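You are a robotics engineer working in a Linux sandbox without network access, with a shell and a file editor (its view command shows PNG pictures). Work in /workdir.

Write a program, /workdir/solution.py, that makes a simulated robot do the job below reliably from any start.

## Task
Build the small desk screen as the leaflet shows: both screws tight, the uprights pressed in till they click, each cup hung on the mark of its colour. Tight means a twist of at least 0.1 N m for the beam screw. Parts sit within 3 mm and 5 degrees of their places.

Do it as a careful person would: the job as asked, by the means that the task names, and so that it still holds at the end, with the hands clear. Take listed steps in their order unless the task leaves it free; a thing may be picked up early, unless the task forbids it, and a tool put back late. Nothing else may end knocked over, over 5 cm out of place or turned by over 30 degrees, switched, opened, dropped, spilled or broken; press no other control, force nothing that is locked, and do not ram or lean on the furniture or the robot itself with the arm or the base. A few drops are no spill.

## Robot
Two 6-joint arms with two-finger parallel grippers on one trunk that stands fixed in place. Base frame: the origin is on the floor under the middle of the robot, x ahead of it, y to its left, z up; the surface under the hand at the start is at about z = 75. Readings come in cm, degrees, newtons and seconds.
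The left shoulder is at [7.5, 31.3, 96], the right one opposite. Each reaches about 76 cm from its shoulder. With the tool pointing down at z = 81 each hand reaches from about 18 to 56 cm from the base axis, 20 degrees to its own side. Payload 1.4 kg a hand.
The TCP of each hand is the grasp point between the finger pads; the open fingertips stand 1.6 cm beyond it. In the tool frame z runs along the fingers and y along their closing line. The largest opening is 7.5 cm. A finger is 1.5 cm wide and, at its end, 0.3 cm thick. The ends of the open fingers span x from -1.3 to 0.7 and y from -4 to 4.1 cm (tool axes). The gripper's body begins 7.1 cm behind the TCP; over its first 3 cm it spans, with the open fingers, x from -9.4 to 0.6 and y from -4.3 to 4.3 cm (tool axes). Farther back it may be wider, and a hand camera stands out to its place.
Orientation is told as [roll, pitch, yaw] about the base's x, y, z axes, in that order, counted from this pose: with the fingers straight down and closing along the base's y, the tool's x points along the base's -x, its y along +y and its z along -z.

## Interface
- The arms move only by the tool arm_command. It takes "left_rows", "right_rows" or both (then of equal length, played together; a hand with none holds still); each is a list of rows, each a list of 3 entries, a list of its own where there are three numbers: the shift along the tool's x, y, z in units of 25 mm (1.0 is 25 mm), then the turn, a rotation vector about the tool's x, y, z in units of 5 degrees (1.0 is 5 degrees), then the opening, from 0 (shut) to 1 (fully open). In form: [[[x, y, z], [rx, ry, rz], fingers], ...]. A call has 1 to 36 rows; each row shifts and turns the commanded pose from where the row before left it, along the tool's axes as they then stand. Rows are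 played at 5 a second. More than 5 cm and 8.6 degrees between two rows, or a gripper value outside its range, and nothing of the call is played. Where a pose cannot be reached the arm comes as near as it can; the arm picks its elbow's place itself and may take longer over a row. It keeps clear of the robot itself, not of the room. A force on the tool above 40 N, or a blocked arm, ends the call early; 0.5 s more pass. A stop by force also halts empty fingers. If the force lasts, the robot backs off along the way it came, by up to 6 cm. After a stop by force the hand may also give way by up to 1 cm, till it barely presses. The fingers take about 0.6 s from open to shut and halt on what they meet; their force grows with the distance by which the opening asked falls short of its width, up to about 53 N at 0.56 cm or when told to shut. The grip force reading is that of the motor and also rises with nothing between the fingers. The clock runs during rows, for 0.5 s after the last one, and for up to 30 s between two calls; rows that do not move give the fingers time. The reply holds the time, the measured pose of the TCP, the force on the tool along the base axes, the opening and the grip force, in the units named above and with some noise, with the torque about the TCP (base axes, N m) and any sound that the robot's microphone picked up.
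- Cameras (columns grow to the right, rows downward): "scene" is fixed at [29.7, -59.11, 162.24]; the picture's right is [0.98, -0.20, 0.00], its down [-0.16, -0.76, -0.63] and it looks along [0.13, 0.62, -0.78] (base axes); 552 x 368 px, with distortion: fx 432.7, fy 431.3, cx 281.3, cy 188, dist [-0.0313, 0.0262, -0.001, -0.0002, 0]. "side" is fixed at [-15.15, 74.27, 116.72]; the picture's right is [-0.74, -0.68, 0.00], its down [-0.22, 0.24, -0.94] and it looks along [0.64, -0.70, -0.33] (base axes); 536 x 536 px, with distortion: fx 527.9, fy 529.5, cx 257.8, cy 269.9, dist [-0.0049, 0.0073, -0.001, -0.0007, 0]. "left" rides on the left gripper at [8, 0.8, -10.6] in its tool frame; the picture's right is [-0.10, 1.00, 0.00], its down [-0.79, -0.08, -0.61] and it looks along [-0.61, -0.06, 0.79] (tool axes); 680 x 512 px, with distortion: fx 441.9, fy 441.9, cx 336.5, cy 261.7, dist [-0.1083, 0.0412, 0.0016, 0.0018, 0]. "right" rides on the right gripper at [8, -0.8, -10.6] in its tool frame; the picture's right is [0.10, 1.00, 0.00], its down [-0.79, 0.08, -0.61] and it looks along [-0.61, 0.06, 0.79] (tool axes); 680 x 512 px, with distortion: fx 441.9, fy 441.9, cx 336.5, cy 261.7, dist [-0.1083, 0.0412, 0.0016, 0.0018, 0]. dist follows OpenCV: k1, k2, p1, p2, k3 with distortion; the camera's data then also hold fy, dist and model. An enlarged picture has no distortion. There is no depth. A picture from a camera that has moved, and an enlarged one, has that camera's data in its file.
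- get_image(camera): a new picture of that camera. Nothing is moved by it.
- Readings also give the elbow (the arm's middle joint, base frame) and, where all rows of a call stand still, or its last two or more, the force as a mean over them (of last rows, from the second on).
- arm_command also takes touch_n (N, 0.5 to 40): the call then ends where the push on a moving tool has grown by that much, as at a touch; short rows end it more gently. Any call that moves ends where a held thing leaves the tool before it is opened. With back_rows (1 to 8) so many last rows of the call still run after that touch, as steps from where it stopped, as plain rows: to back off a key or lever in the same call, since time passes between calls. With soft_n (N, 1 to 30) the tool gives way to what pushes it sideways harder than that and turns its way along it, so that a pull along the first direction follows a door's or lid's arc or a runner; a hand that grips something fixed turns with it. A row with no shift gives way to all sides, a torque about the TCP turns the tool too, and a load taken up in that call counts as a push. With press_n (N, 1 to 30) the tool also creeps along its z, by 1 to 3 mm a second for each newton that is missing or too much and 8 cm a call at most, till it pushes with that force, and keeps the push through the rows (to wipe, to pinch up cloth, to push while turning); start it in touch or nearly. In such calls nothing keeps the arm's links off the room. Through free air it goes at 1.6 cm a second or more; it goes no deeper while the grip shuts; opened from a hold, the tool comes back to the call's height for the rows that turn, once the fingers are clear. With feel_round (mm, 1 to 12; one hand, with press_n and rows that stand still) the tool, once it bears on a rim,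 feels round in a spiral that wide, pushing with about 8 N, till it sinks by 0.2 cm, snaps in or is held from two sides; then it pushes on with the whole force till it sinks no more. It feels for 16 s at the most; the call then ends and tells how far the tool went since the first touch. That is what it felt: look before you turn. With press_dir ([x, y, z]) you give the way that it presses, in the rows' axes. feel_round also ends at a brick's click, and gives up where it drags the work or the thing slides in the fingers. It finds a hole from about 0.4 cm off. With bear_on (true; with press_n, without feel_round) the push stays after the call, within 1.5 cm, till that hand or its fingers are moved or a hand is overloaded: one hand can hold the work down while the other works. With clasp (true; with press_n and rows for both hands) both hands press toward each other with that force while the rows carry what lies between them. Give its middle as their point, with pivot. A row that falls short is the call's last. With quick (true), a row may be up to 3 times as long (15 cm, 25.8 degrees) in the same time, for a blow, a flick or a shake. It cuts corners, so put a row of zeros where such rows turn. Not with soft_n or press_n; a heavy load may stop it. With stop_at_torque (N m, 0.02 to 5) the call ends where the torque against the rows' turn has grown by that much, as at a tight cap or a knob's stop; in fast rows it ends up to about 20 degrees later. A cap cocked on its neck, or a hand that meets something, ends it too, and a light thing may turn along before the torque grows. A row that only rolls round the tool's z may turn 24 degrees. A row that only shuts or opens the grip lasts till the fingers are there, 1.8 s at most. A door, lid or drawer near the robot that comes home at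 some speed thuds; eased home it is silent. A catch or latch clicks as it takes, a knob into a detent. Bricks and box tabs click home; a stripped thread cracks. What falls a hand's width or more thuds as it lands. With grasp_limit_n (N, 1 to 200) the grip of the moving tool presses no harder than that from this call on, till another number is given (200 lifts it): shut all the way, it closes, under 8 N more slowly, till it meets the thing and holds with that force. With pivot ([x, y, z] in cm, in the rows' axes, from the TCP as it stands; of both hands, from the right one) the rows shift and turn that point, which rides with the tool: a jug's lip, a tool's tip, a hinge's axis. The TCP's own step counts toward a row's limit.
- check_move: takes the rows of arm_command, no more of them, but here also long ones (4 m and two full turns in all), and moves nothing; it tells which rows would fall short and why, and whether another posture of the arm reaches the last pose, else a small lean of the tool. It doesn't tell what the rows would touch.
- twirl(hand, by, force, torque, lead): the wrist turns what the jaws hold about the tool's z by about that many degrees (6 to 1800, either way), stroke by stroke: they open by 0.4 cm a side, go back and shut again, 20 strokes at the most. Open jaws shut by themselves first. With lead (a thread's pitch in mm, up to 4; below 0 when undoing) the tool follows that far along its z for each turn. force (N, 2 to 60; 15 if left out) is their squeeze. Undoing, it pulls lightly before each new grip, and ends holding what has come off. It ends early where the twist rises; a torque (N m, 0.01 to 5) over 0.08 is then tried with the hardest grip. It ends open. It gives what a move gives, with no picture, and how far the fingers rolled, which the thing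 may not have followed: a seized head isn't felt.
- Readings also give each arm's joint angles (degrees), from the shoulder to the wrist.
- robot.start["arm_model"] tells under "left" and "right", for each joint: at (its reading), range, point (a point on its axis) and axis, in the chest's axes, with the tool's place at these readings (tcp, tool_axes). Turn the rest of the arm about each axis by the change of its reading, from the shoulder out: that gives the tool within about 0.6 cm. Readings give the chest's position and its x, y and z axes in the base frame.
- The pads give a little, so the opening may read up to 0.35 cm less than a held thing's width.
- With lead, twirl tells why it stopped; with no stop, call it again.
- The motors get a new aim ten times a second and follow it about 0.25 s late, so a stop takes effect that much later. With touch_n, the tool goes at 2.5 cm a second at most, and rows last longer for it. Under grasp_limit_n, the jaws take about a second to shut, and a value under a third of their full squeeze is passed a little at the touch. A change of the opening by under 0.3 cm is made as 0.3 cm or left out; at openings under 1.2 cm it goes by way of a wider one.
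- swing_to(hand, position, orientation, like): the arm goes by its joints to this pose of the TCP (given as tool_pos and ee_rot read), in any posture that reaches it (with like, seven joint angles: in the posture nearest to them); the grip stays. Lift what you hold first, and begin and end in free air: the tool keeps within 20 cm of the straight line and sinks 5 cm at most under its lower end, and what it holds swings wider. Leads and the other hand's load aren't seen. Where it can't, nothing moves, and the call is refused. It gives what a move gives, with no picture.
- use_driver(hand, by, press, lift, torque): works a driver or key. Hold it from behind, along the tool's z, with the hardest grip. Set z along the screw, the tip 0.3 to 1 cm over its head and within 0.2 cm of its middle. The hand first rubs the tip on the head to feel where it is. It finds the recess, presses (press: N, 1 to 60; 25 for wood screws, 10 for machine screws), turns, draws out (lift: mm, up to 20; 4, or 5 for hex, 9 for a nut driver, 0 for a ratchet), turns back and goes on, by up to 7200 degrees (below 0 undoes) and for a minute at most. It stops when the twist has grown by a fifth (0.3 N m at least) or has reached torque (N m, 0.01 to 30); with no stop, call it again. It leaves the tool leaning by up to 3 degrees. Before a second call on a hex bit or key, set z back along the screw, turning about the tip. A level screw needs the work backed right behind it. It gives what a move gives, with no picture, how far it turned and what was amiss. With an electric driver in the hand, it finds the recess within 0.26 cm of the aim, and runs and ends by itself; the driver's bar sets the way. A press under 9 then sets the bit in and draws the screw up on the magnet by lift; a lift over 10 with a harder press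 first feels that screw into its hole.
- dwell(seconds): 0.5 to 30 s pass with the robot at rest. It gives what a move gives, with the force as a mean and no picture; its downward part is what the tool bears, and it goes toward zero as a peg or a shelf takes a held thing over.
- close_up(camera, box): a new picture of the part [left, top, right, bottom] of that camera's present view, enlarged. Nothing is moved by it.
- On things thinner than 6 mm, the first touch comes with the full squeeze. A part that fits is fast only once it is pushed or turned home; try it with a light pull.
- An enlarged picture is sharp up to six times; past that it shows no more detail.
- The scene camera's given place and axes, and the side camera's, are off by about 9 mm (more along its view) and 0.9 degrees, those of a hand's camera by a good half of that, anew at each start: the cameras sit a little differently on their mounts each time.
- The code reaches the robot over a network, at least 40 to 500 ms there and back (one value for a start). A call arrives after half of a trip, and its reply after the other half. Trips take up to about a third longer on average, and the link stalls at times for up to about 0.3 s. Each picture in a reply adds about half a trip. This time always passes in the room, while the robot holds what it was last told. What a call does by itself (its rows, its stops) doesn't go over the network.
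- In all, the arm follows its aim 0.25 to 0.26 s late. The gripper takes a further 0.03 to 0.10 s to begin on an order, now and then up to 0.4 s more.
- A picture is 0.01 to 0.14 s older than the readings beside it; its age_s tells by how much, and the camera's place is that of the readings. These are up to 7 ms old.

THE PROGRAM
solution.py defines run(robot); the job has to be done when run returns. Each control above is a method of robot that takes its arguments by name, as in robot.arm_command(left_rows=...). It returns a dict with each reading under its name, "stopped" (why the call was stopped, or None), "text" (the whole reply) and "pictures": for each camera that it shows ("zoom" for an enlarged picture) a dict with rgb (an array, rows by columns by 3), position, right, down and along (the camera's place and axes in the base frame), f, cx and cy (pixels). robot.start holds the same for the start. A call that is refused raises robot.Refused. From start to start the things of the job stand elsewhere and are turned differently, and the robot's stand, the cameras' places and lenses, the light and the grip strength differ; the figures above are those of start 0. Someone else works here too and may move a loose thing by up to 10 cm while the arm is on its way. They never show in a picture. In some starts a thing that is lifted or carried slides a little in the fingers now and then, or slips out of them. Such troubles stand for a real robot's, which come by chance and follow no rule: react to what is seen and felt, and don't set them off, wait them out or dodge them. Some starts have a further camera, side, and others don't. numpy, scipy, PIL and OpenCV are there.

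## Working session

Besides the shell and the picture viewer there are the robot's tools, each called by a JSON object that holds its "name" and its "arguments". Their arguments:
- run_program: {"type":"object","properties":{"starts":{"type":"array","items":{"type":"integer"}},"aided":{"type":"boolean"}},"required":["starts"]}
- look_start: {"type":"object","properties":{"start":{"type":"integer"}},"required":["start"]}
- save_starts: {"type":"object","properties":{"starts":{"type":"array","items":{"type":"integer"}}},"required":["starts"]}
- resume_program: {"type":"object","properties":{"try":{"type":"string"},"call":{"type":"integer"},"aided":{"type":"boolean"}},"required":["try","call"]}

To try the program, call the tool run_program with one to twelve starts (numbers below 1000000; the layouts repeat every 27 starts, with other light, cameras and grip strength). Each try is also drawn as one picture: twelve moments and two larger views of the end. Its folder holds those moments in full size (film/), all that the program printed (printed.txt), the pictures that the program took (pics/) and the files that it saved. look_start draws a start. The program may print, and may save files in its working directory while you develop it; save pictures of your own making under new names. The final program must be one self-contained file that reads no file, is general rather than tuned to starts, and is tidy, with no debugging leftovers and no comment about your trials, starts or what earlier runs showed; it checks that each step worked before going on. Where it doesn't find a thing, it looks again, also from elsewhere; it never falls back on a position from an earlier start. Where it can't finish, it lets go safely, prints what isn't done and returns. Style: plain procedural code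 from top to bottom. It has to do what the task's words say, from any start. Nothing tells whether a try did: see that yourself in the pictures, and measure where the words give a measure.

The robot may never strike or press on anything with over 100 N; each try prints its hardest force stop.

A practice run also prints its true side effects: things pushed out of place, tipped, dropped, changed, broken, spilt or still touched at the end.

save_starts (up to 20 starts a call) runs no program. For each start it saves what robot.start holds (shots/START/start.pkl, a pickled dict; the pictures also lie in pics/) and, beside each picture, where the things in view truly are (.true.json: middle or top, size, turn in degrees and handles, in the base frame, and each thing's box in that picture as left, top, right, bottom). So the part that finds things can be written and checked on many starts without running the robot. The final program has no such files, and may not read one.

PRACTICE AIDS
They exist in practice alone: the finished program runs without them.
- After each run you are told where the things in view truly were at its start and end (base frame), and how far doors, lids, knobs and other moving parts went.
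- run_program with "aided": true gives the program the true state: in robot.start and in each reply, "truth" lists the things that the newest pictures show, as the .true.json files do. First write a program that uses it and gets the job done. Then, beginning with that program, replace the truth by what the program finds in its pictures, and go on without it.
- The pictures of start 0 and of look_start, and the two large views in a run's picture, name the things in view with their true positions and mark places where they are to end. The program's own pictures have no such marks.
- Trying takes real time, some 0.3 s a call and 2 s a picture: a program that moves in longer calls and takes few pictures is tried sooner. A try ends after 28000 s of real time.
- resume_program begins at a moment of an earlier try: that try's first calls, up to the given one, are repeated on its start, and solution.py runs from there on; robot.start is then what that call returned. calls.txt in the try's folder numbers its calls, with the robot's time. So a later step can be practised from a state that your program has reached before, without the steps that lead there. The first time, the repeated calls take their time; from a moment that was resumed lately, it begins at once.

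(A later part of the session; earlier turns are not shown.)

View /tmp/g.png

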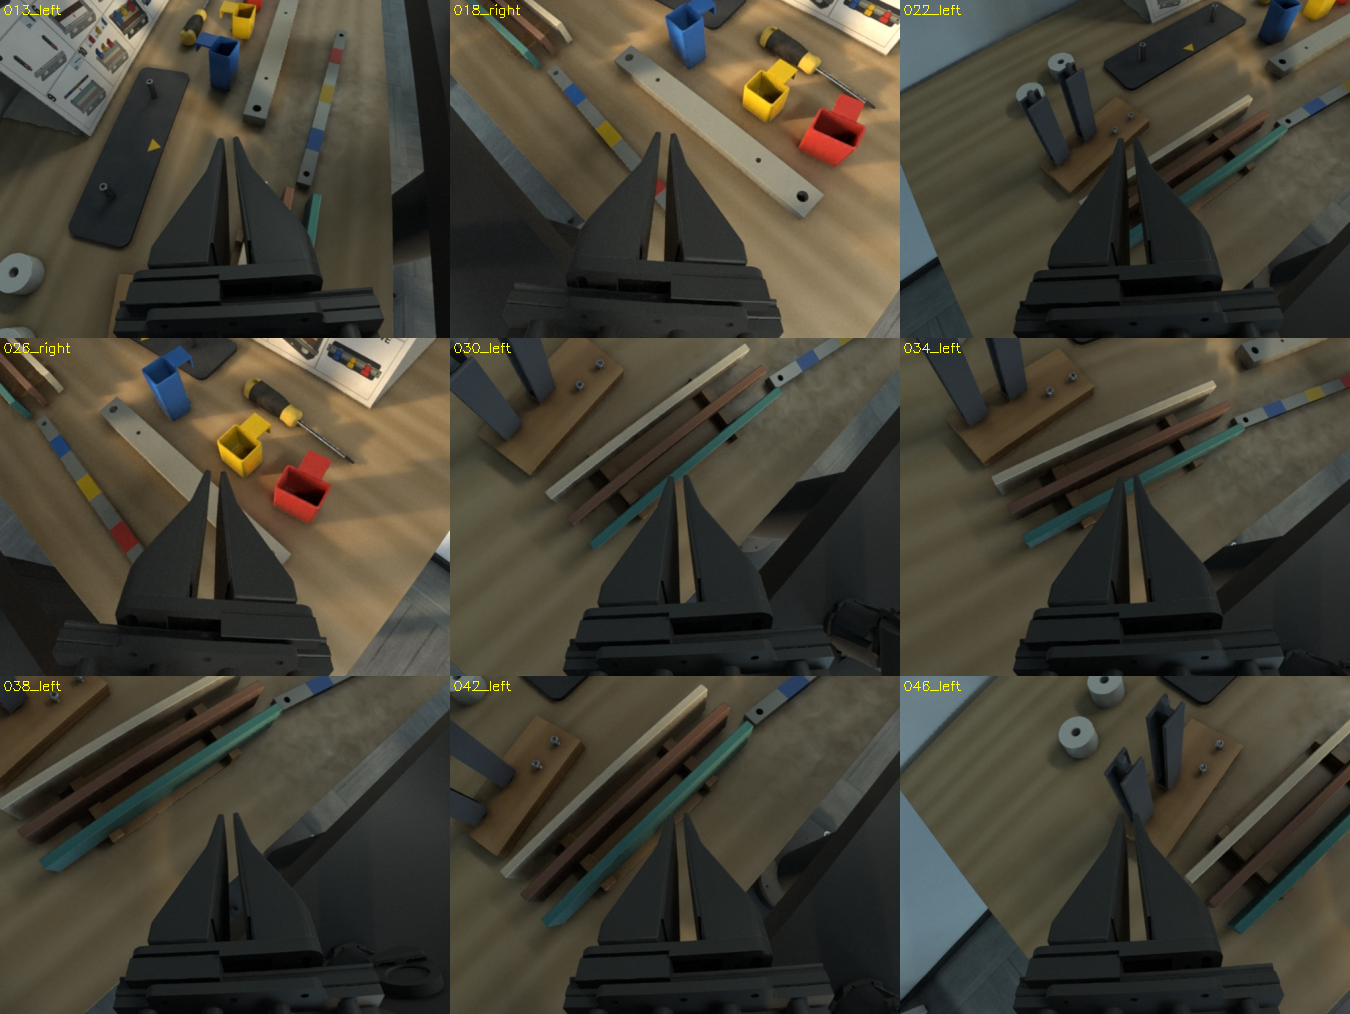

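```bash
cd /workdir/dev; grep -v "follow\|track\|travel\|viewpoint" ../runs/047_start25/trace.txt | cut -c1-190 | head -150
```

```text
   fingers left 187 0.97 8.91 [-0.34 0.24 -1.23 0.10 -0.23 0.14]
   fingers right 189 0.98 8.59 [0.50 0.48 -0.93 0.21 -0.02 -0.25]
   likely foot 0.64 ([59.02 8.39 -88.79] [58.78 9.20 93.17])
   discover foot [59.02 8.39] -88.79 0.00 208 share 0.98 colour 0.79 True 5.72 merit 0.98
   discover foot [58.78 9.20] 93.17 0.00 208 share 0.92 colour 0.06 True 7.41 merit 0.51
   likely beam 0.40 ([18.77 -26.12 -90.02] [18.79 -24.20 -90.10] [18.73 -17.69 -89.95])
   discover beam [18.77 -26.12] -90.02 0.00 108 share 0.55 colour 0.88 False 3.22 merit 0.55
   discover beam [18.79 -24.20] -90.10 0.00 115 share 0.53 colour 0.80 False 3.62 merit 0.53
   discover beam [18.73 -17.69] -89.95 0.00 141 share 0.52 colour 0.90 True 4.70 merit 0.52
   likely rail 0.73 ([31.37 -10.26 -97.00])
   discover rail [31.37 -10.26] -97.00 0.00 154 share 0.94 colour 0.67 True 0.56 merit 0.94
   likely pen 0.60 ([51.85 -10.02 -92.88] [49.98 -7.47 6.79] [50.63 -8.64 -159.11])
   discover pen [51.85 -10.02] -92.88 0.00 104 share 0.83 colour 0.68 True 2.00 merit 0.83
   discover pen [49.98 -7.47] 6.79 0.00 116 share 0.45 colour 0.82 True 0.43 merit 0.45
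   discover pen [50.63 -8.64] -159.11 0.00 80 share 0.62 colour 0.26 True 6.10 merit 0.47
   discover pen [50.57 -8.62] -2.88 0.00 116 share 0.45 colour 0.81 True 2.59 merit 0.45
   discover pen [49.17 -9.89] 87.12 0.00 112 share 0.44 colour 0.24 True 0.90 merit 0.32
   discover pen [50.44 -11.29] 177.12 0.00 78 share 0.44 colour 0.02 True 7.70 merit 0.23
   likely clip 0.50 ([50.99 -24.58 -92.89] [53.23 -27.72 6.92] [59.03 -16.31 20.13])
   discover clip [50.99 -24.58] -92.89 0.00 77 share 0.73 colour 0.38 False 0.57 merit 0.64
   discover clip [53.23 -27.72] 6.92 0.00 43 share 0.57 colour 1.00 False 5.28 merit 0.57
   discover clip [59.03 -16.31] 20.13 0.00 80 share 0.49 colour 0.39 True 5.40 merit 0.44
   discover clip [49.72 -23.17] -2.89 0.00 80 share 0.39 colour 0.50 True 2.39 merit 0.38
   discover clip [48.32 -24.44] 87.11 0.00 83 share 0.46 colour 0.32 True 0.73 merit 0.37
   discover clip [49.59 -25.85] 177.11 0.00 68 share 0.52 colour 0.63 False 3.83 merit 0.52
   likely teal slat 0.27 ([32.33 0.10 -91.00] [31.36 28.68 94.99] [35.13 27.92 79.70])
   discover teal slat [32.33 0.10] -91.00 0.00 99 share 0.37 colour 0.00 True 5.36 merit 0.18
   discover teal slat [31.36 28.68] 94.99 0.00 26 share 0.95 colour 0.89 False 6.92 merit 0.95
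   discover teal slat [35.13 27.92] 79.70 0.00 23 share 0.88 colour 0.89 False 2.72 merit 0.88
   likely beige slat 0.44 ([40.87 -14.96 -93.70] [40.73 -19.55 -94.50] [40.36 -24.06 -94.76])
   discover beige slat [40.87 -14.96] -93.70 0.00 70 share 0.72 colour 0.03 False 2.88 merit 0.38
   discover beige slat [40.73 -19.55] -94.50 0.00 61 share 0.70 colour 0.01 False 3.68 merit 0.36
   discover beige slat [40.36 -24.06] -94.76 0.00 50 share 0.62 colour 0.00 False 3.25 merit 0.31
   likely brown slat 0.20 ([44.10 -41.14 89.15])
   discover brown slat [44.10 -41.14] 89.15 0.00 28 share 0.22 colour 0.09 False 11.64 merit 0.13
   likely spacer 1 0.77 ([70.11 31.21 88.93])
   discover spacer 1 [70.11 31.21] 88.93 0.00 34 share 0.83 colour 0.79 True 0.07 merit 0.83
   likely spacer 2 0.25 ([42.82 -2.39 169.59])
   discover spacer 2 [42.82 -2.39] 169.59 0.00 43 share 0.40 colour 0.24 True 0.09 merit 0.30
   likely group 0.21 ([51.89 -1.25 75.36] [51.74 -2.84 81.75])
   discover group [51.89 -1.25] 75.36 0.00 373 share 0.25 colour 0.01 True 3.66 merit 0.13
   discover group [51.74 -2.84] 81.75 0.00 352 share 0.33 colour 0.00 True 1.09 merit 0.16
  SHOW 11 left 1 t 15.70
  way 8 0 3 0.00
   likely beam 0.80 ([41.13 -20.49 -93.80])
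   discover beam [41.13 -20.49] -93.80 0.00 226 share 0.98 colour 0.74 True 0.79 merit 0.98
   likely clip 0.56 ([50.17 -25.65 -89.74] [48.39 -26.35 164.93] [52.26 -25.09 105.68])
   discover clip [50.17 -25.65] -89.74 0.00 120 share 0.80 colour 0.45 True 0.84 merit 0.76
   discover clip [48.39 -26.35] 164.93 0.00 138 share 0.46 colour 0.47 True 0.88 merit 0.45
   discover clip [52.26 -25.09] 105.68 0.00 114 share 0.39 colour 0.53 True 5.60 merit 0.39
   discover clip [48.82 -24.32] 0.26 0.00 131 share 0.38 colour 0.43 True 0.30 merit 0.36
   discover clip [47.49 -25.66] 90.26 0.00 144 share 0.37 colour 0.48 True 0.19 merit 0.37
   discover clip [48.83 -27.00] -179.74 0.00 146 share 0.35 colour 0.66 True 0.55 merit 0.35
   likely note 0.54 ([49.73 -35.50 -79.49] [49.80 -34.12 97.99] [50.57 -35.49 110.80])
   discover note [49.73 -35.50] -79.49 0.00 152 share 0.90 colour 0.48 True 0.54 merit 0.88
   discover note [49.80 -34.12] 97.99 0.00 156 share 0.55 colour 0.72 True 0.18 merit 0.55
   discover note [50.57 -35.49] 110.80 0.00 141 share 0.48 colour 0.24 True 7.28 merit 0.36
   discover note [48.17 -34.43] 10.51 0.00 159 share 0.45 colour 0.39 True 8.64 merit 0.40
   discover note [47.09 -35.99] 100.51 0.00 142 share 0.50 colour 0.40 True 1.57 merit 0.45
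   discover note [48.66 -37.07] -169.49 0.00 153 share 0.35 colour 0.14 True 6.32 merit 0.22
   likely teal slat 0.46 ([32.09 22.56 -89.94] [32.02 26.47 -90.08] [32.00 24.71 -90.05])
   discover teal slat [32.09 22.56] -89.94 0.00 47 share 0.59 colour 0.92 False 0.84 merit 0.59
   discover teal slat [32.02 26.47] -90.08 0.00 41 share 1.00 colour 0.87 False 3.33 merit 1.00
   discover teal slat [32.00 24.71] -90.05 0.00 41 share 1.00 colour 0.87 False 10.43 merit 1.00
   likely beige slat 0.34 ([39.35 25.50 -89.81] [39.40 23.89 89.08] [39.69 0.18 -88.70])
   discover beige slat [39.35 25.50] -89.81 0.00 18 share 1.00 colour 0.86 False 4.36 merit 1.00
   discover beige slat [39.40 23.89] 89.08 0.00 19 share 0.92 colour 0.88 False 7.24 merit 0.92
   discover beige slat [39.69 0.18] -88.70 0.00 77 share 0.58 colour 0.01 False 2.27 merit 0.29
   likely brown slat 0.38 ([35.76 22.86 88.79] [36.04 27.98 88.51] [36.20 25.46 -93.42])
   discover brown slat [35.76 22.86] 88.79 0.00 25 share 0.92 colour 0.85 False 5.25 merit 0.92
   discover brown slat [36.04 27.98] 88.51 0.00 23 share 1.00 colour 0.87 False 0.23 merit 1.00
   discover brown slat [36.20 25.46] -93.42 0.00 25 share 0.87 colour 0.85 False 1.99 merit 0.87
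   likely group 0.18 ()
  SHOW 14 right 1 t 29.70
   likely teal slat 0.46 ([32.00 12.01 -92.24] [31.64 10.27 86.19] [31.42 8.51 86.25])
   discover teal slat [32.00 12.01] -92.24 0.00 131 share 0.68 colour 0.06 True 0.14 merit 0.38
   discover teal slat [31.64 10.27] 86.19 0.00 131 share 0.69 colour 0.06 True 6.11 merit 0.39
   discover teal slat [31.42 8.51] 86.25 0.00 118 share 0.65 colour 0.01 True 0.83 merit 0.33
   likely beige slat 0.27 ([39.96 10.22 90.13] [40.27 39.52 -90.90] [40.12 28.42 88.93])
   discover beige slat [39.96 10.22] 90.13 0.00 137 share 0.48 colour 0.02 False 0.53 merit 0.25
   discover beige slat [40.27 39.52] -90.90 0.00 33 share 0.77 colour 0.82 False 0.87 merit 0.77
   discover beige slat [40.12 28.42] 88.93 0.00 73 share 0.80 colour 0.23 False 0.74 merit 0.58
   likely brown slat 0.23 ([34.40 11.95 -99.11] [36.67 27.52 83.36] [36.70 30.88 84.48])
   discover brown slat [34.40 11.95] -99.11 0.00 96 share 0.51 colour 0.01 True 0.18 merit 0.26
   discover brown slat [36.67 27.52] 83.36 0.00 56 share 1.00 colour 0.09 False 1.41 merit 0.59
   discover brown slat [36.70 30.88] 84.48 0.00 54 share 0.83 colour 0.08 False 0.28 merit 0.48
   likely spacer 2 0.88 ([66.40 39.69 142.12])
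   discover spacer 2 [66.40 39.69] 142.12 0.00 39 share 0.90 colour 0.85 True 0.04 merit 0.90
   likely group 0.54 ([50.36 35.91 -80.59])
   discover group [50.36 35.91] -80.59 0.00 230 share 0.82 colour 0.84 True 0.47 merit 0.82
  SHOW 17 left 1 t 37.30
   likely teal slat 0.65 ([32.59 22.19 88.43] [32.49 25.37 87.76] [32.68 27.61 -93.15])
   discover teal slat [32.59 22.19] 88.43 0.00 53 share 0.85 colour 0.89 False 12.87 merit 0.85
   discover teal slat [32.49 25.37] 87.76 0.00 52 share 0.98 colour 0.87 False 6.27 merit 0.98
   discover teal slat [32.68 27.61] -93.15 0.00 52 share 0.96 colour 0.88 False 0.51 merit 0.96
   likely beige slat 0.76 ([40.13 28.22 -92.10] [40.04 26.51 88.12])
   discover beige slat [40.13 28.22] -92.10 0.00 43 share 1.00 colour 0.49 False 0.06 merit 0.99
   discover beige slat [40.04 26.51] 88.12 0.00 43 share 1.00 colour 0.51 False 1.41 merit 1.00
   likely brown slat 0.60 ([36.42 28.37 -92.49] [36.27 23.80 87.98] [36.39 26.58 -92.59])
   discover brown slat [36.42 28.37] -92.49 0.00 56 share 0.88 colour 0.71 False 0.01 merit 0.88
   discover brown slat [36.27 23.80] 87.98 0.00 54 share 0.79 colour 0.71 False 8.30 merit 0.79
   discover brown slat [36.39 26.58] -92.59 0.00 54 share 0.79 colour 0.71 False 1.64 merit 0.79
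  SHOW 20 right 1 t 43.30
   likely teal slat 0.81 ([32.66 28.35 -92.99] [32.39 21.90 -92.33])
   discover teal slat [32.66 28.35] -92.99 0.00 189 share 0.91 colour 0.86 True 0.11 merit 0.91
   discover teal slat [32.39 21.90] -92.33 0.00 170 share 0.69 colour 0.06 True 2.59 merit 0.39
   likely beige slat 0.59 ([40.28 27.77 -92.60] [40.15 25.48 -92.81])
   discover beige slat [40.28 27.77] -92.60 0.00 179 share 0.93 colour 0.71 False 0.30 merit 0.93
   discover beige slat [40.15 25.48] -92.81 0.00 179 share 0.93 colour 0.71 False 10.18 merit 0.93
   likely brown slat 0.57 ([36.60 28.02 -91.96])
   discover brown slat [36.60 28.02] -91.96 0.00 191 share 0.94 colour 0.12 True 0.24 merit 0.59
  SHOW 23 left 1 t 50.30
   likely beige slat 0.60 ([40.24 28.00 86.84] [40.12 25.75 -93.28])
   discover beige slat [40.24 28.00] 86.84 0.00 205 share 0.97 colour 0.20 True 0.33 merit 0.68
   discover beige slat [40.12 25.75] -93.28 0.00 205 share 0.97 colour 0.20 True 8.28 merit 0.68
   likely brown slat 0.54 ([36.56 27.82 88.17])
   discover brown slat [36.56 27.82] 88.17 0.00 196 share 0.96 colour 0.11 True 0.26 merit 0.58
  SHOW 26 left 1 t 56.10
   likely beige slat 0.61 ([40.30 27.98 87.37] [40.16 26.06 87.21])
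   discover beige slat [40.30 27.98] 87.37 0.00 181 share 0.94 colour 0.22 True 0.20 merit 0.68
   discover beige slat [40.16 26.06] 87.21 0.00 181 share 0.93 colour 0.22 True 5.92 merit 0.67
   likely brown slat 0.54 ([36.57 27.97 88.16] [36.37 25.86 -92.22])
   discover brown slat [36.57 27.97] 88.16 0.00 183 share 0.96 colour 0.11 True 0.18 merit 0.58
   discover brown slat [36.37 25.86] -92.22 0.00 183 share 0.96 colour 0.11 True 8.63 merit 0.58
  SHOW 29 left 1 t 61.00
   likely beige slat 0.64 ([40.42 28.04 87.56] [40.41 26.46 87.04])
   discover beige slat [40.42 28.04] 87.56 0.00 157 share 0.97 colour 0.30 True 0.25 merit 0.78
   discover beige slat [40.41 26.46] 87.04 0.00 157 share 0.97 colour 0.30 True 3.33 merit 0.78
   likely brown slat 0.67 ([36.72 27.61 87.77])
   discover brown slat [36.72 27.61] 87.77 0.00 167 share 0.93 colour 0.15 True 0.44 merit 0.60
  SHOW 32 left 1 t 67.10
   likely brown slat 0.58 ([36.65 27.79 88.06] [36.52 26.11 -93.26])
   discover brown slat [36.65 27.79] 88.06 0.00 188 share 0.96 colour 0.15 True 0.26 merit 0.62
   discover brown slat [36.52 26.11] -93.26 0.00 188 share 0.98 colour 0.13 True 6.44 merit 0.62
  SHOW 35 left 1 t 72.80
  SHOW 38 left 1 t 78.80
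   likely brown slat 0.62 ([36.39 23.26 87.36] [36.57 27.41 87.43] [36.66 30.65 87.50])
   discover brown slat [36.39 23.26] 87.36 0.00 49 share 0.89 colour 0.79 False 9.22 merit 0.89
   discover brown slat [36.57 27.41] 87.43 0.00 49 share 0.89 colour 0.78 False 0.45 merit 0.89
   discover brown slat [36.66 30.65] 87.50 0.00 48 share 0.89 colour 0.79 False 3.01 merit 0.89
  SHOW 41 right 1 t 83.10
   likely brown slat 0.39 ([36.13 18.42 -92.75] [35.68 19.89 84.69] [36.86 34.57 89.39])
   discover brown slat [36.13 18.42] -92.75 0.00 123 share 0.75 colour 0.34 False 4.69 merit 0.63
   discover brown slat [35.68 19.89] 84.69 0.00 124 share 0.76 colour 0.09 False 4.11 merit 0.45
   discover brown slat [36.86 34.57] 89.39 0.00 82 share 0.82 colour 0.15 False 0.28 merit 0.54
  SHOW 44 left 1 t 89.50
   likely brown slat 0.40 ([36.61 25.53 86.02] [33.99 4.59 -99.43] [37.44 26.83 82.75])
   discover brown slat [36.61 25.53] 86.02 0.00 19 share 1.00 colour 0.90 False 4.64 merit 1.00
   discover brown slat [33.99 4.59] -99.43 0.00 71 share 0.44 colour 0.00 False 1.93 merit 0.22
   discover brown slat [37.44 26.83] 82.75 0.00 19 share 1.00 colour 0.89 False 3.51 merit 1.00
```

{"name": "save_starts", "arguments": {"starts": [1000,1001,1002,1003,1004,1005,1006,1007,1008,1009,1010,1011,1012,1013,1014,1015,1016,1017,1018,1019]}}

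```text
shots/1000: start.pkl, pics/000_scene.true.json, pics/000_right.true.json, pics/000_left.true.json, pics/000_side.true.json
shots/1001: start.pkl, pics/000_scene.true.json, pics/000_right.true.json, pics/000_left.true.json, pics/000_side.true.json
shots/1002: start.pkl, pics/000_scene.true.json, pics/000_right.true.json, pics/000_left.true.json, pics/000_side.true.json
shots/1003: start.pkl, pics/000_scene.true.json, pics/000_right.true.json, pics/000_left.true.json, pics/000_side.true.json
shots/1004: start.pkl, pics/000_scene.true.json, pics/000_right.true.json, pics/000_left.true.json, pics/000_side.true.json
shots/1005: start.pkl, pics/000_scene.true.json, pics/000_right.true.json, pics/000_left.true.json, pics/000_side.true.json
shots/1006: start.pkl, pics/000_scene.true.json, pics/000_right.true.json, pics/000_left.true.json, pics/000_side.true.json
shots/1007: start.pkl, pics/000_scene.true.json, pics/000_right.true.json, pics/000_left.true.json, pics/000_side.true.json
shots/1008: start.pkl, pics/000_scene.true.json, pics/000_right.true.json, pics/000_left.true.json, pics/000_side.true.json
shots/1009: start.pkl, pics/000_scene.true.json, pics/000_right.true.json, pics/000_left.true.json, pics/000_side.true.json
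shots/1010: start.pkl, pics/000_scene.true.json, pics/000_right.true.json, pics/000_left.true.json, pics/000_side.true.json
shots/1011: start.pkl, pics/000_scene.true.json, pics/000_right.true.json, pics/000_left.true.json, pics/000_side.true.json
shots/1012: start.pkl, pics/000_scene.true.json, pics/000_right.true.json, pics/000_left.true.json, pics/000_side.true.json
shots/1013: start.pkl, pics/000_scene.true.json, pics/000_right.true.json, pics/000_left.true.json, pics/000_side.true.json
shots/1014: start.pkl, pics/000_scene.true.json, pics/000_right.true.json, pics/000_left.true.json, pics/000_side.true.json
shots/1015: start.pkl, pics/000_scene.true.json, pics/000_right.true.json, pics/000_left.true.json, pics/000_side.true.json
shots/1016: start.pkl, pics/000_scene.true.json, pics/000_right.true.json, pics/000_left.true.json, pics/000_side.true.json
shots/1017: start.pkl, pics/000_scene.true.json, pics/000_right.true.json, pics/000_left.true.json, pics/000_side.true.json
shots/1018: start.pkl, pics/000_scene.true.json, pics/000_right.true.json, pics/000_left.true.json, pics/000_side.true.json
shots/1019: start.pkl, pics/000_scene.true.json, pics/000_right.true.json, pics/000_left.true.json, pics/000_side.true.json
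```

{"name": "save_starts", "arguments": {"starts": [1020,1021,1022,1023,1024,1025,1026,1027,1028,1029,1030,1031,1032,1033,1034,1035,1036,1037,1038,1039]}}

```text
shots/1020: start.pkl, pics/000_scene.true.json, pics/000_right.true.json, pics/000_left.true.json, pics/000_side.true.json
shots/1021: start.pkl, pics/000_scene.true.json, pics/000_right.true.json, pics/000_left.true.json, pics/000_side.true.json
shots/1022: start.pkl, pics/000_scene.true.json, pics/000_right.true.json, pics/000_left.true.json, pics/000_side.true.json
shots/1023: start.pkl, pics/000_scene.true.json, pics/000_right.true.json, pics/000_left.true.json, pics/000_side.true.json
shots/1024: start.pkl, pics/000_scene.true.json, pics/000_right.true.json, pics/000_left.true.json, pics/000_side.true.json
shots/1025: start.pkl, pics/000_scene.true.json, pics/000_right.true.json, pics/000_left.true.json, pics/000_side.true.json
shots/1026: start.pkl, pics/000_scene.true.json, pics/000_right.true.json, pics/000_left.true.json, pics/000_side.true.json
shots/1027: start.pkl, pics/000_scene.true.json, pics/000_right.true.json, pics/000_left.true.json, pics/000_side.true.json
shots/1028: start.pkl, pics/000_scene.true.json, pics/000_right.true.json, pics/000_left.true.json, pics/000_side.true.json
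shots/1029: start.pkl, pics/000_scene.true.json, pics/000_right.true.json, pics/000_left.true.json, pics/000_side.true.json
shots/1030: start.pkl, pics/000_scene.true.json, pics/000_right.true.json, pics/000_left.true.json, pics/000_side.true.json
shots/1031: start.pkl, pics/000_scene.true.json, pics/000_right.true.json, pics/000_left.true.json, pics/000_side.true.json
shots/1032: start.pkl, pics/000_scene.true.json, pics/000_right.true.json, pics/000_left.true.json, pics/000_side.true.json
shots/1033: start.pkl, pics/000_scene.true.json, pics/000_right.true.json, pics/000_left.true.json, pics/000_side.true.json
shots/1034: start.pkl, pics/000_scene.true.json, pics/000_right.true.json, pics/000_left.true.json, pics/000_side.true.json
shots/1035: start.pkl, pics/000_scene.true.json, pics/000_right.true.json, pics/000_left.true.json, pics/000_side.true.json
shots/1036: start.pkl, pics/000_scene.true.json, pics/000_right.true.json, pics/000_left.true.json, pics/000_side.true.json
shots/1037: start.pkl, pics/000_scene.true.json, pics/000_right.true.json, pics/000_left.true.json, pics/000_side.true.json
shots/1038: start.pkl, pics/000_scene.true.json, pics/000_right.true.json, pics/000_left.true.json, pics/000_side.true.json
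shots/1039: start.pkl, pics/000_scene.true.json, pics/000_right.true.json, pics/000_left.true.json, pics/000_side.true.json
```

{"name": "save_starts", "arguments": {"starts": [1040,1041,1042,1043,1044,1045,1046,1047,1048,1049,1050,1051,1052,1053,1054,1055,1056,1057,1058,1059]}}

```text
shots/1040: start.pkl, pics/000_scene.true.json, pics/000_right.true.json, pics/000_left.true.json, pics/000_side.true.json
shots/1041: start.pkl, pics/000_scene.true.json, pics/000_right.true.json, pics/000_left.true.json, pics/000_side.true.json
shots/1042: start.pkl, pics/000_scene.true.json, pics/000_right.true.json, pics/000_left.true.json, pics/000_side.true.json
shots/1043: start.pkl, pics/000_scene.true.json, pics/000_right.true.json, pics/000_left.true.json, pics/000_side.true.json
shots/1044: start.pkl, pics/000_scene.true.json, pics/000_right.true.json, pics/000_left.true.json, pics/000_side.true.json
shots/1045: start.pkl, pics/000_scene.true.json, pics/000_right.true.json, pics/000_left.true.json, pics/000_side.true.json
shots/1046: start.pkl, pics/000_scene.true.json, pics/000_right.true.json, pics/000_left.true.json, pics/000_side.true.json
shots/1047: start.pkl, pics/000_scene.true.json, pics/000_right.true.json, pics/000_left.true.json, pics/000_side.true.json
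shots/1048: start.pkl, pics/000_scene.true.json, pics/000_right.true.json, pics/000_left.true.json, pics/000_side.true.json
shots/1049: start.pkl, pics/000_scene.true.json, pics/000_right.true.json, pics/000_left.true.json, pics/000_side.true.json
shots/1050: start.pkl, pics/000_scene.true.json, pics/000_right.true.json, pics/000_left.true.json, pics/000_side.true.json
shots/1051: start.pkl, pics/000_scene.true.json, pics/000_right.true.json, pics/000_left.true.json, pics/000_side.true.json
shots/1052: start.pkl, pics/000_scene.true.json, pics/000_right.true.json, pics/000_left.true.json, pics/000_side.true.json
shots/1053: start.pkl, pics/000_scene.true.json, pics/000_right.true.json, pics/000_left.true.json, pics/000_side.true.json
shots/1054: start.pkl, pics/000_scene.true.json, pics/000_right.true.json, pics/000_left.true.json, pics/000_side.true.json
shots/1055: start.pkl, pics/000_scene.true.json, pics/000_right.true.json, pics/000_left.true.json, pics/000_side.true.json
shots/1056: start.pkl, pics/000_scene.true.json, pics/000_right.true.json, pics/000_left.true.json, pics/000_side.true.json
shots/1057: start.pkl, pics/000_scene.true.json, pics/000_right.true.json, pics/000_left.true.json, pics/000_side.true.json
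shots/1058: start.pkl, pics/000_scene.true.json, pics/000_right.true.json, pics/000_left.true.json, pics/000_side.true.json
shots/1059: start.pkl, pics/000_scene.true.json, pics/000_right.true.json, pics/000_left.true.json, pics/000_side.true.json
```

```bash
cd /workdir/dev; ls ../shots/1000 ../shots/1000/pics; python3 - <<'E'
import cv2,numpy as np,glob
ims=[]
for s in range(1000,1060):
    f=glob.glob(f'/workdir/shots/{s}/pics/*scene.png')[0]
    im=cv2.resize(cv2.imread(f),(225,150),interpolation=cv2.INTER_AREA); cv2.putText(im,str(s),(2,12),0,0.45,(0,255,255),1); ims.append(im)
ims+= [0*ims[0]]*3
cv2.imwrite('/tmp/g.png',np.vstack([np.hstack(ims[i:i+7]) for i in range(0,63,7)]))
E
cat offl.py
```

```text
../shots/1000:
pics
start.pkl

../shots/1000/pics:
000_left.json
000_left.png
000_left.true.json
000_right.json
000_right.png
000_right.true.json
000_scene.json
000_scene.png
000_scene.true.json
000_side.json
000_side.png
000_side.true.json
from devrun import *
import json,glob,mont
np.set_printoptions(precision=2,suppress=True,linewidth=190)
def picmap(run):
    calls=[int(l.split()[0]) for l in open(f'/workdir/runs/{run}/calls.txt') if 'get_image' in l or 'close_up' in l]
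    fs=sorted((f for f in glob.glob(f'/workdir/runs/{run}/pics/*.json') if '/000_' not in f and 'true' not in f),key=lambda f:int(f.split('/')[-1].split('_')[0]))
    return dict(zip(calls[::-1],fs[::-1]))
def pic(run,n):
    f=picmap(run)[n]; p=json.load(open(f)); p['rgb']=cv2.imread(f[:-4]+'png')[...,::-1]; return p
def lastpics(run,call,k=4): return sorted(n for n in picmap(run) if n<=call)[-k:]
def cp(run,tag): restore(f'/workdir/runs/{run}/cp_{tag}.pkl'); return DEV['n']
def draw(view,items):
    im=view['smooth']; im=(255*(np.clip(im/np.percentile(im,99.5),0,1))**0.7).astype(np.uint8)[...,::-1].copy()
    for o,T,sol in items:
        e=visible_edges(view,o,T,sol,spacing=7)
        if len(e['local'])==0: continue
        at,n,_,_=edge_pixels(view,e,T); off,there,_=find_edges(view,at,n,3)
        for p,q,o_,ok in zip(at,n,off,there):
            cv2.circle(im,(int(p[0]*8),int(p[1]*8)),7,(0,255,0) if ok else (0,0,255),-1,cv2.LINE_AA,3)
            if ok: r=p+q*o_*10; cv2.line(im,(int(p[0]*8),int(p[1]*8)),(int(r[0]*8),int(r[1]*8)),(0,255,255),1,cv2.LINE_AA,3)
    return im
```

View /tmp/g.png

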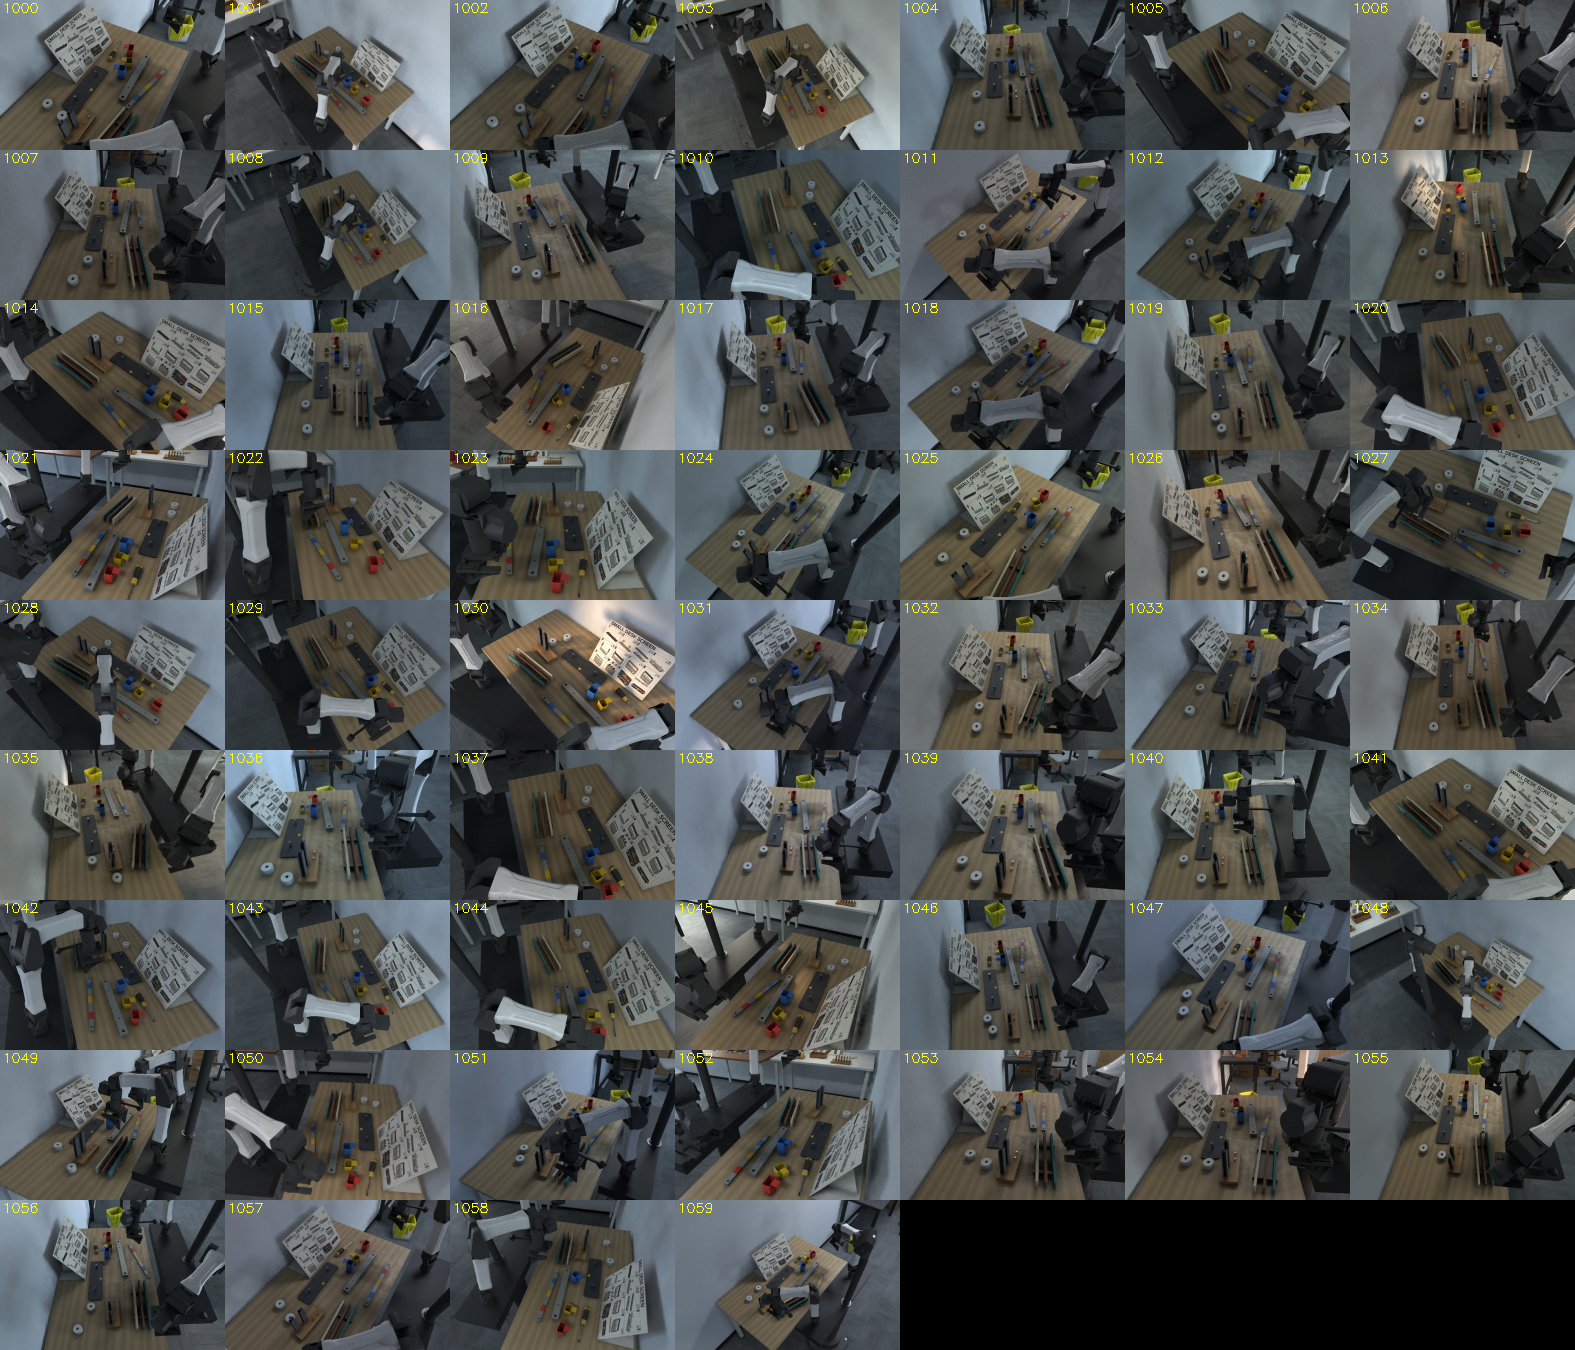

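```bash
cd /workdir/dev && ls && wc -l *.py && cat haul.py
```

```text
belief.py
build.py
cal1.py
cal2.py
cal3.py
cal4.py
cal5.py
cal6.py
cal7.py
cal8.py
cal9.py
devlib.py
devrun.py
dry.py
e1.py
ed.py
find.py
fing.pkl
geo.py
grasp.py
handle.py
haul.py
kin.pkl
kin.py
lay.py
look.py
map.py
mate.py
mg
mk.py
mont.py
move.py
off.py
offl.py
old
old035
old036
old037
ortho.py
parts.py
plan.py
screw.py
see.py
shapes.py
steps.py
survey.py
t1.py
t10.py
t11.py
t12.py
t13.py
t14.py
t15.py
t16.py
t17.py
t18.py
t19.py
t2.py
t20.py
t21.py
t22.py
t23.py
t24.py
t3.py
t30.py
t31.py
t4.py
t40.py
t41.py
t42.py
t5.py
t50.py
t51.py
t52.py
t53.py
t54.py
t55.py
t56.py
t57.py
t58.py
t59.py
t6.py
t7.py
t8.py
t9.py
trace0.py
tv
x1.py
x2.py
x3.py
x4.py
x5.py
x6.py
   188 belief.py
   160 build.py
    23 cal1.py
    63 cal2.py
     6 cal3.py
    16 cal4.py
    12 cal5.py
    17 cal6.py
    22 cal7.py
    20 cal8.py
    16 cal9.py
    61 devlib.py
    74 devrun.py
   102 dry.py
    42 e1.py
     4 ed.py
   251 find.py
   112 geo.py
   251 grasp.py
   234 handle.py
   108 haul.py
   108 kin.py
    21 lay.py
    67 look.py
    21 map.py
   209 mate.py
    13 mk.py
    24 mont.py
   157 move.py
    28 off.py
    21 offl.py
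    15 ortho.py
   128 parts.py
   151 plan.py
   130 screw.py
   195 see.py
    93 shapes.py
    12 steps.py
   127 survey.py
    13 t1.py
    17 t10.py
    22 t11.py
    18 t12.py
    49 t13.py
    25 t14.py
    24 t15.py
    13 t16.py
    20 t17.py
    20 t18.py
    18 t19.py
    20 t2.py
    12 t20.py
    13 t21.py
    13 t22.py
     7 t23.py
    18 t24.py
    14 t3.py
    18 t30.py
     5 t31.py
    12 t4.py
    15 t40.py
     7 t41.py
     7 t42.py
    27 t5.py
    25 t50.py
    23 t51.py
    16 t52.py
    17 t53.py
    15 t54.py
    12 t55.py
    11 t56.py
    21 t57.py
    25 t58.py
    13 t59.py
    13 t6.py
    14 t7.py
    25 t8.py
     9 t9.py
    12 trace0.py
     3 x1.py
    17 x2.py
    16 x3.py
    28 x4.py
     7 x5.py
     3 x6.py
  4054 total
from handle import *
# ---------------------------------------------------------------- bringing the foot within reach
# Pulled by one stud, the foot trails like a cart whose axle lies TRAIL behind that stud.

TRAIL = 18.0
SITE, SITE_ROOM = np.array([39.5, 1.0, -145.0]), np.array([2.5, 3.0, 14.0])
IN_THE_WAY = ["rail", "beam"] + list(CUPS)
SCREEN = [box((-21, -8, 0), (21, 8, 1)), box((-21, -3, 0), (21, 3, 22))]


def trailing_places(foot, tracks):
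    """The foot's places (x, y, yaw) as its stud follows each of the tracks."""
    axle, places = apply(foot, (STUD - TRAIL, 0, 0))[:2], []
    for stud in np.moveaxis(tracks, -2, 0):
        along = unit(stud - axle)
        axle = stud - TRAIL * along
        places.append(np.concatenate([stud - STUD * along, np.degrees(np.arctan2(along[..., 1:], along[..., :1]))], -1))
    return np.stack(places, -2)


def plan_haul(skip):
    """Places through which the foot can be pulled to the building site, clear of the things that stay."""
    foot = where("foot")
    start, part = stud_of(foot)[:2], np.linspace(0, 1, 25)[1:, None]
    ends = stud_of(flat_poses(SITE))[:2] + RANDOM.normal(size=(1500, 1, 2)) * 3.5
    bends = RANDOM.normal(size=(1500, 1, 2)) * np.linalg.norm(ends - start, axis=-1, keepdims=True) / 6
    places = trailing_places(foot, start + (ends - start) * part + 4 * part * (1 - part) * bends)
    cost = (((places[:, -1] - SITE) / SITE_ROOM) ** 2).sum(1) + (bends[:, 0] ** 2).sum(1) / 20
    places, cost = places[np.argsort(cost)[:200]], np.sort(cost)[:200]
    rim = [(x, y, 0.5) for x in np.linspace(-17, 17, 12) for y in (-5, 5)] + [(x, y, 0.5) for x in (-19, 19) for y in (-2, 2)]
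    poses = shift(z=TABLE) @ flat_poses(places[:, 1::2])
    points = np.array(rim) @ poses[..., :3, :3].swapaxes(-1, -2) + poses[..., None, :3, 3]
    nearest = np.min([thing_distance(points, *group).min(-1) for group in surroundings("right", skip + ["foot", "table", "leaflet", "screwdriver"])], 0)
    cost += 3 * np.maximum(2.5 - nearest.min(1), 0) ** 2 + 10 * np.maximum(1.2 - nearest.min(1), 0) + np.maximum(4 - nearest[:, -1], 0) ** 2
    cost += np.maximum(21 - points[:, -1, :24, 0].min(1), 0) ** 2
    trace("  haul plan", places[cost.argmin(), -1], cost.min(), nearest[cost.argmin()].min())  #dbg
    return shift(z=TABLE) @ flat_poses(places[cost.argmin()])


def swept_space(poses, tool):
    """Spheres that the foot and the hand on its stud pass through."""
    centres, radii = body_spheres(arm_frames("right", reading_for("right", poses @ tool)[0]), 2)
    plate = np.vstack([apply(T, [(x, y, 1) for x in range(-18, 19, 3) for y in (-3, 3)]) for T in poses])
    low = centres[..., 2] - radii < TABLE + 12
    return np.vstack([plate, centres[low]]), np.r_[np.full(len(plate), 2.5), (radii + 0 * low)[low]]


def clear_the_way(robot):
    """Set aside the parts that lie where the foot has to pass."""
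    poses = np.vstack([where("foot")[None], plan_haul(IN_THE_WAY)])
    swept = swept_space(poses, choose_grasp("right", "foot", poses[-1:], (0, 0), IN_THE_WAY)["tool"])
    for name in 3 * IN_THE_WAY:
        if name in PLACE and sphere_distance(apply(where(name), outer_points(name)), *swept).min() < 1.2:
            place, worth = choose_stopover(name, lying_ways(name)[:1], poses[-1] @ SEATS[name], (3, FINE_BEND), swept, [(poses[-1], SCREEN)])
            if worth > HOPELESS or place is not None and has_fallen(name):
                move_part(robot, name, place)
            checkpoint("parked_" + name)  #dbg


def stud_of(foot):
    return foot[..., :3, 3] + STUD * foot[..., :3, 0]


def trail_to(stud):
    """The foot's pose once its stud has been pulled straight to this point."""
    track = np.linspace(stud_of(where("foot")), stud, 5)[1:, :2]
    return shift(z=TABLE) @ flat_poses(trailing_places(where("foot"), track)[-1])


def drag_foot(robot, poses):
    """Pull the foot through these poses with the hand that grips its stud, pushing as hard as it takes."""
    tool, force = inverse(where("foot")) @ where("right"), 9.0
    for _ in range(10):
        stud = stud_of(where("foot"))
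        ahead = np.linalg.norm(stud_of(poses) - stud, axis=1)
        if ahead[-1] < 1 or ahead.argmin() == len(poses) - 1 or ARM["right"]["width"] < 0.8 or ARM["right"]["lost"]:
            break
        goal = trail_to(stud_of(poses[np.flatnonzero(ahead < max(3.5, ahead.min() + 1)).max()]))
        heading = unit(stud_of(goal) - stud)
        glide(robot, "right", goal @ tool, 0.7, force * heading)
        reached = stud_of(where("right") @ inverse(tool))
        force = min(force + 1.5 * (stud_of(goal) - reached) @ heading, 22)
        PLACE["foot"] = trail_to(reached)
        loosen_flat("foot", 0.8, 3)
        loosen(("right", "slack"), [0.2, 0.2, 0.2, 0.6, 0.6, 0.3])
        look(robot, "right", ["foot"])
        trace("  haul", where("foot")[:2, 3], yaw_of(where("foot")), "force", force, "slip", gap(where("foot") @ tool, where("right")), ARM["right"]["width"])  #dbg


def haul_foot(robot):
    """Pull the foot by its right stud, a stretch at a time, to where both hands can work on it."""
    for _ in range(10):
        poses = plan_haul([])
        lengths = np.linalg.norm(stud_of(poses) - stud_of(where("foot")), axis=1)
        if lengths[-1] < 2:
            return True
        poses = poses[lengths < 0.01 + lengths[-1] / np.ceil(lengths[-1] / 13)]
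        grasp = choose_grasp("right", "foot", shift(-5) @ poses[-1:], (0, 0))
        if reach_for(robot, "foot", grasp):
            if grip(robot, "foot", grasp):
                drag_foot(robot, poses)
            let_go(robot, "right", "foot", None)
            loosen_flat("foot", 0.5, 2)
            if not is_there(robot, "right", "foot"):
                relocate(robot, "foot")
        if "foot" not in PLACE:
            break
    return False
```

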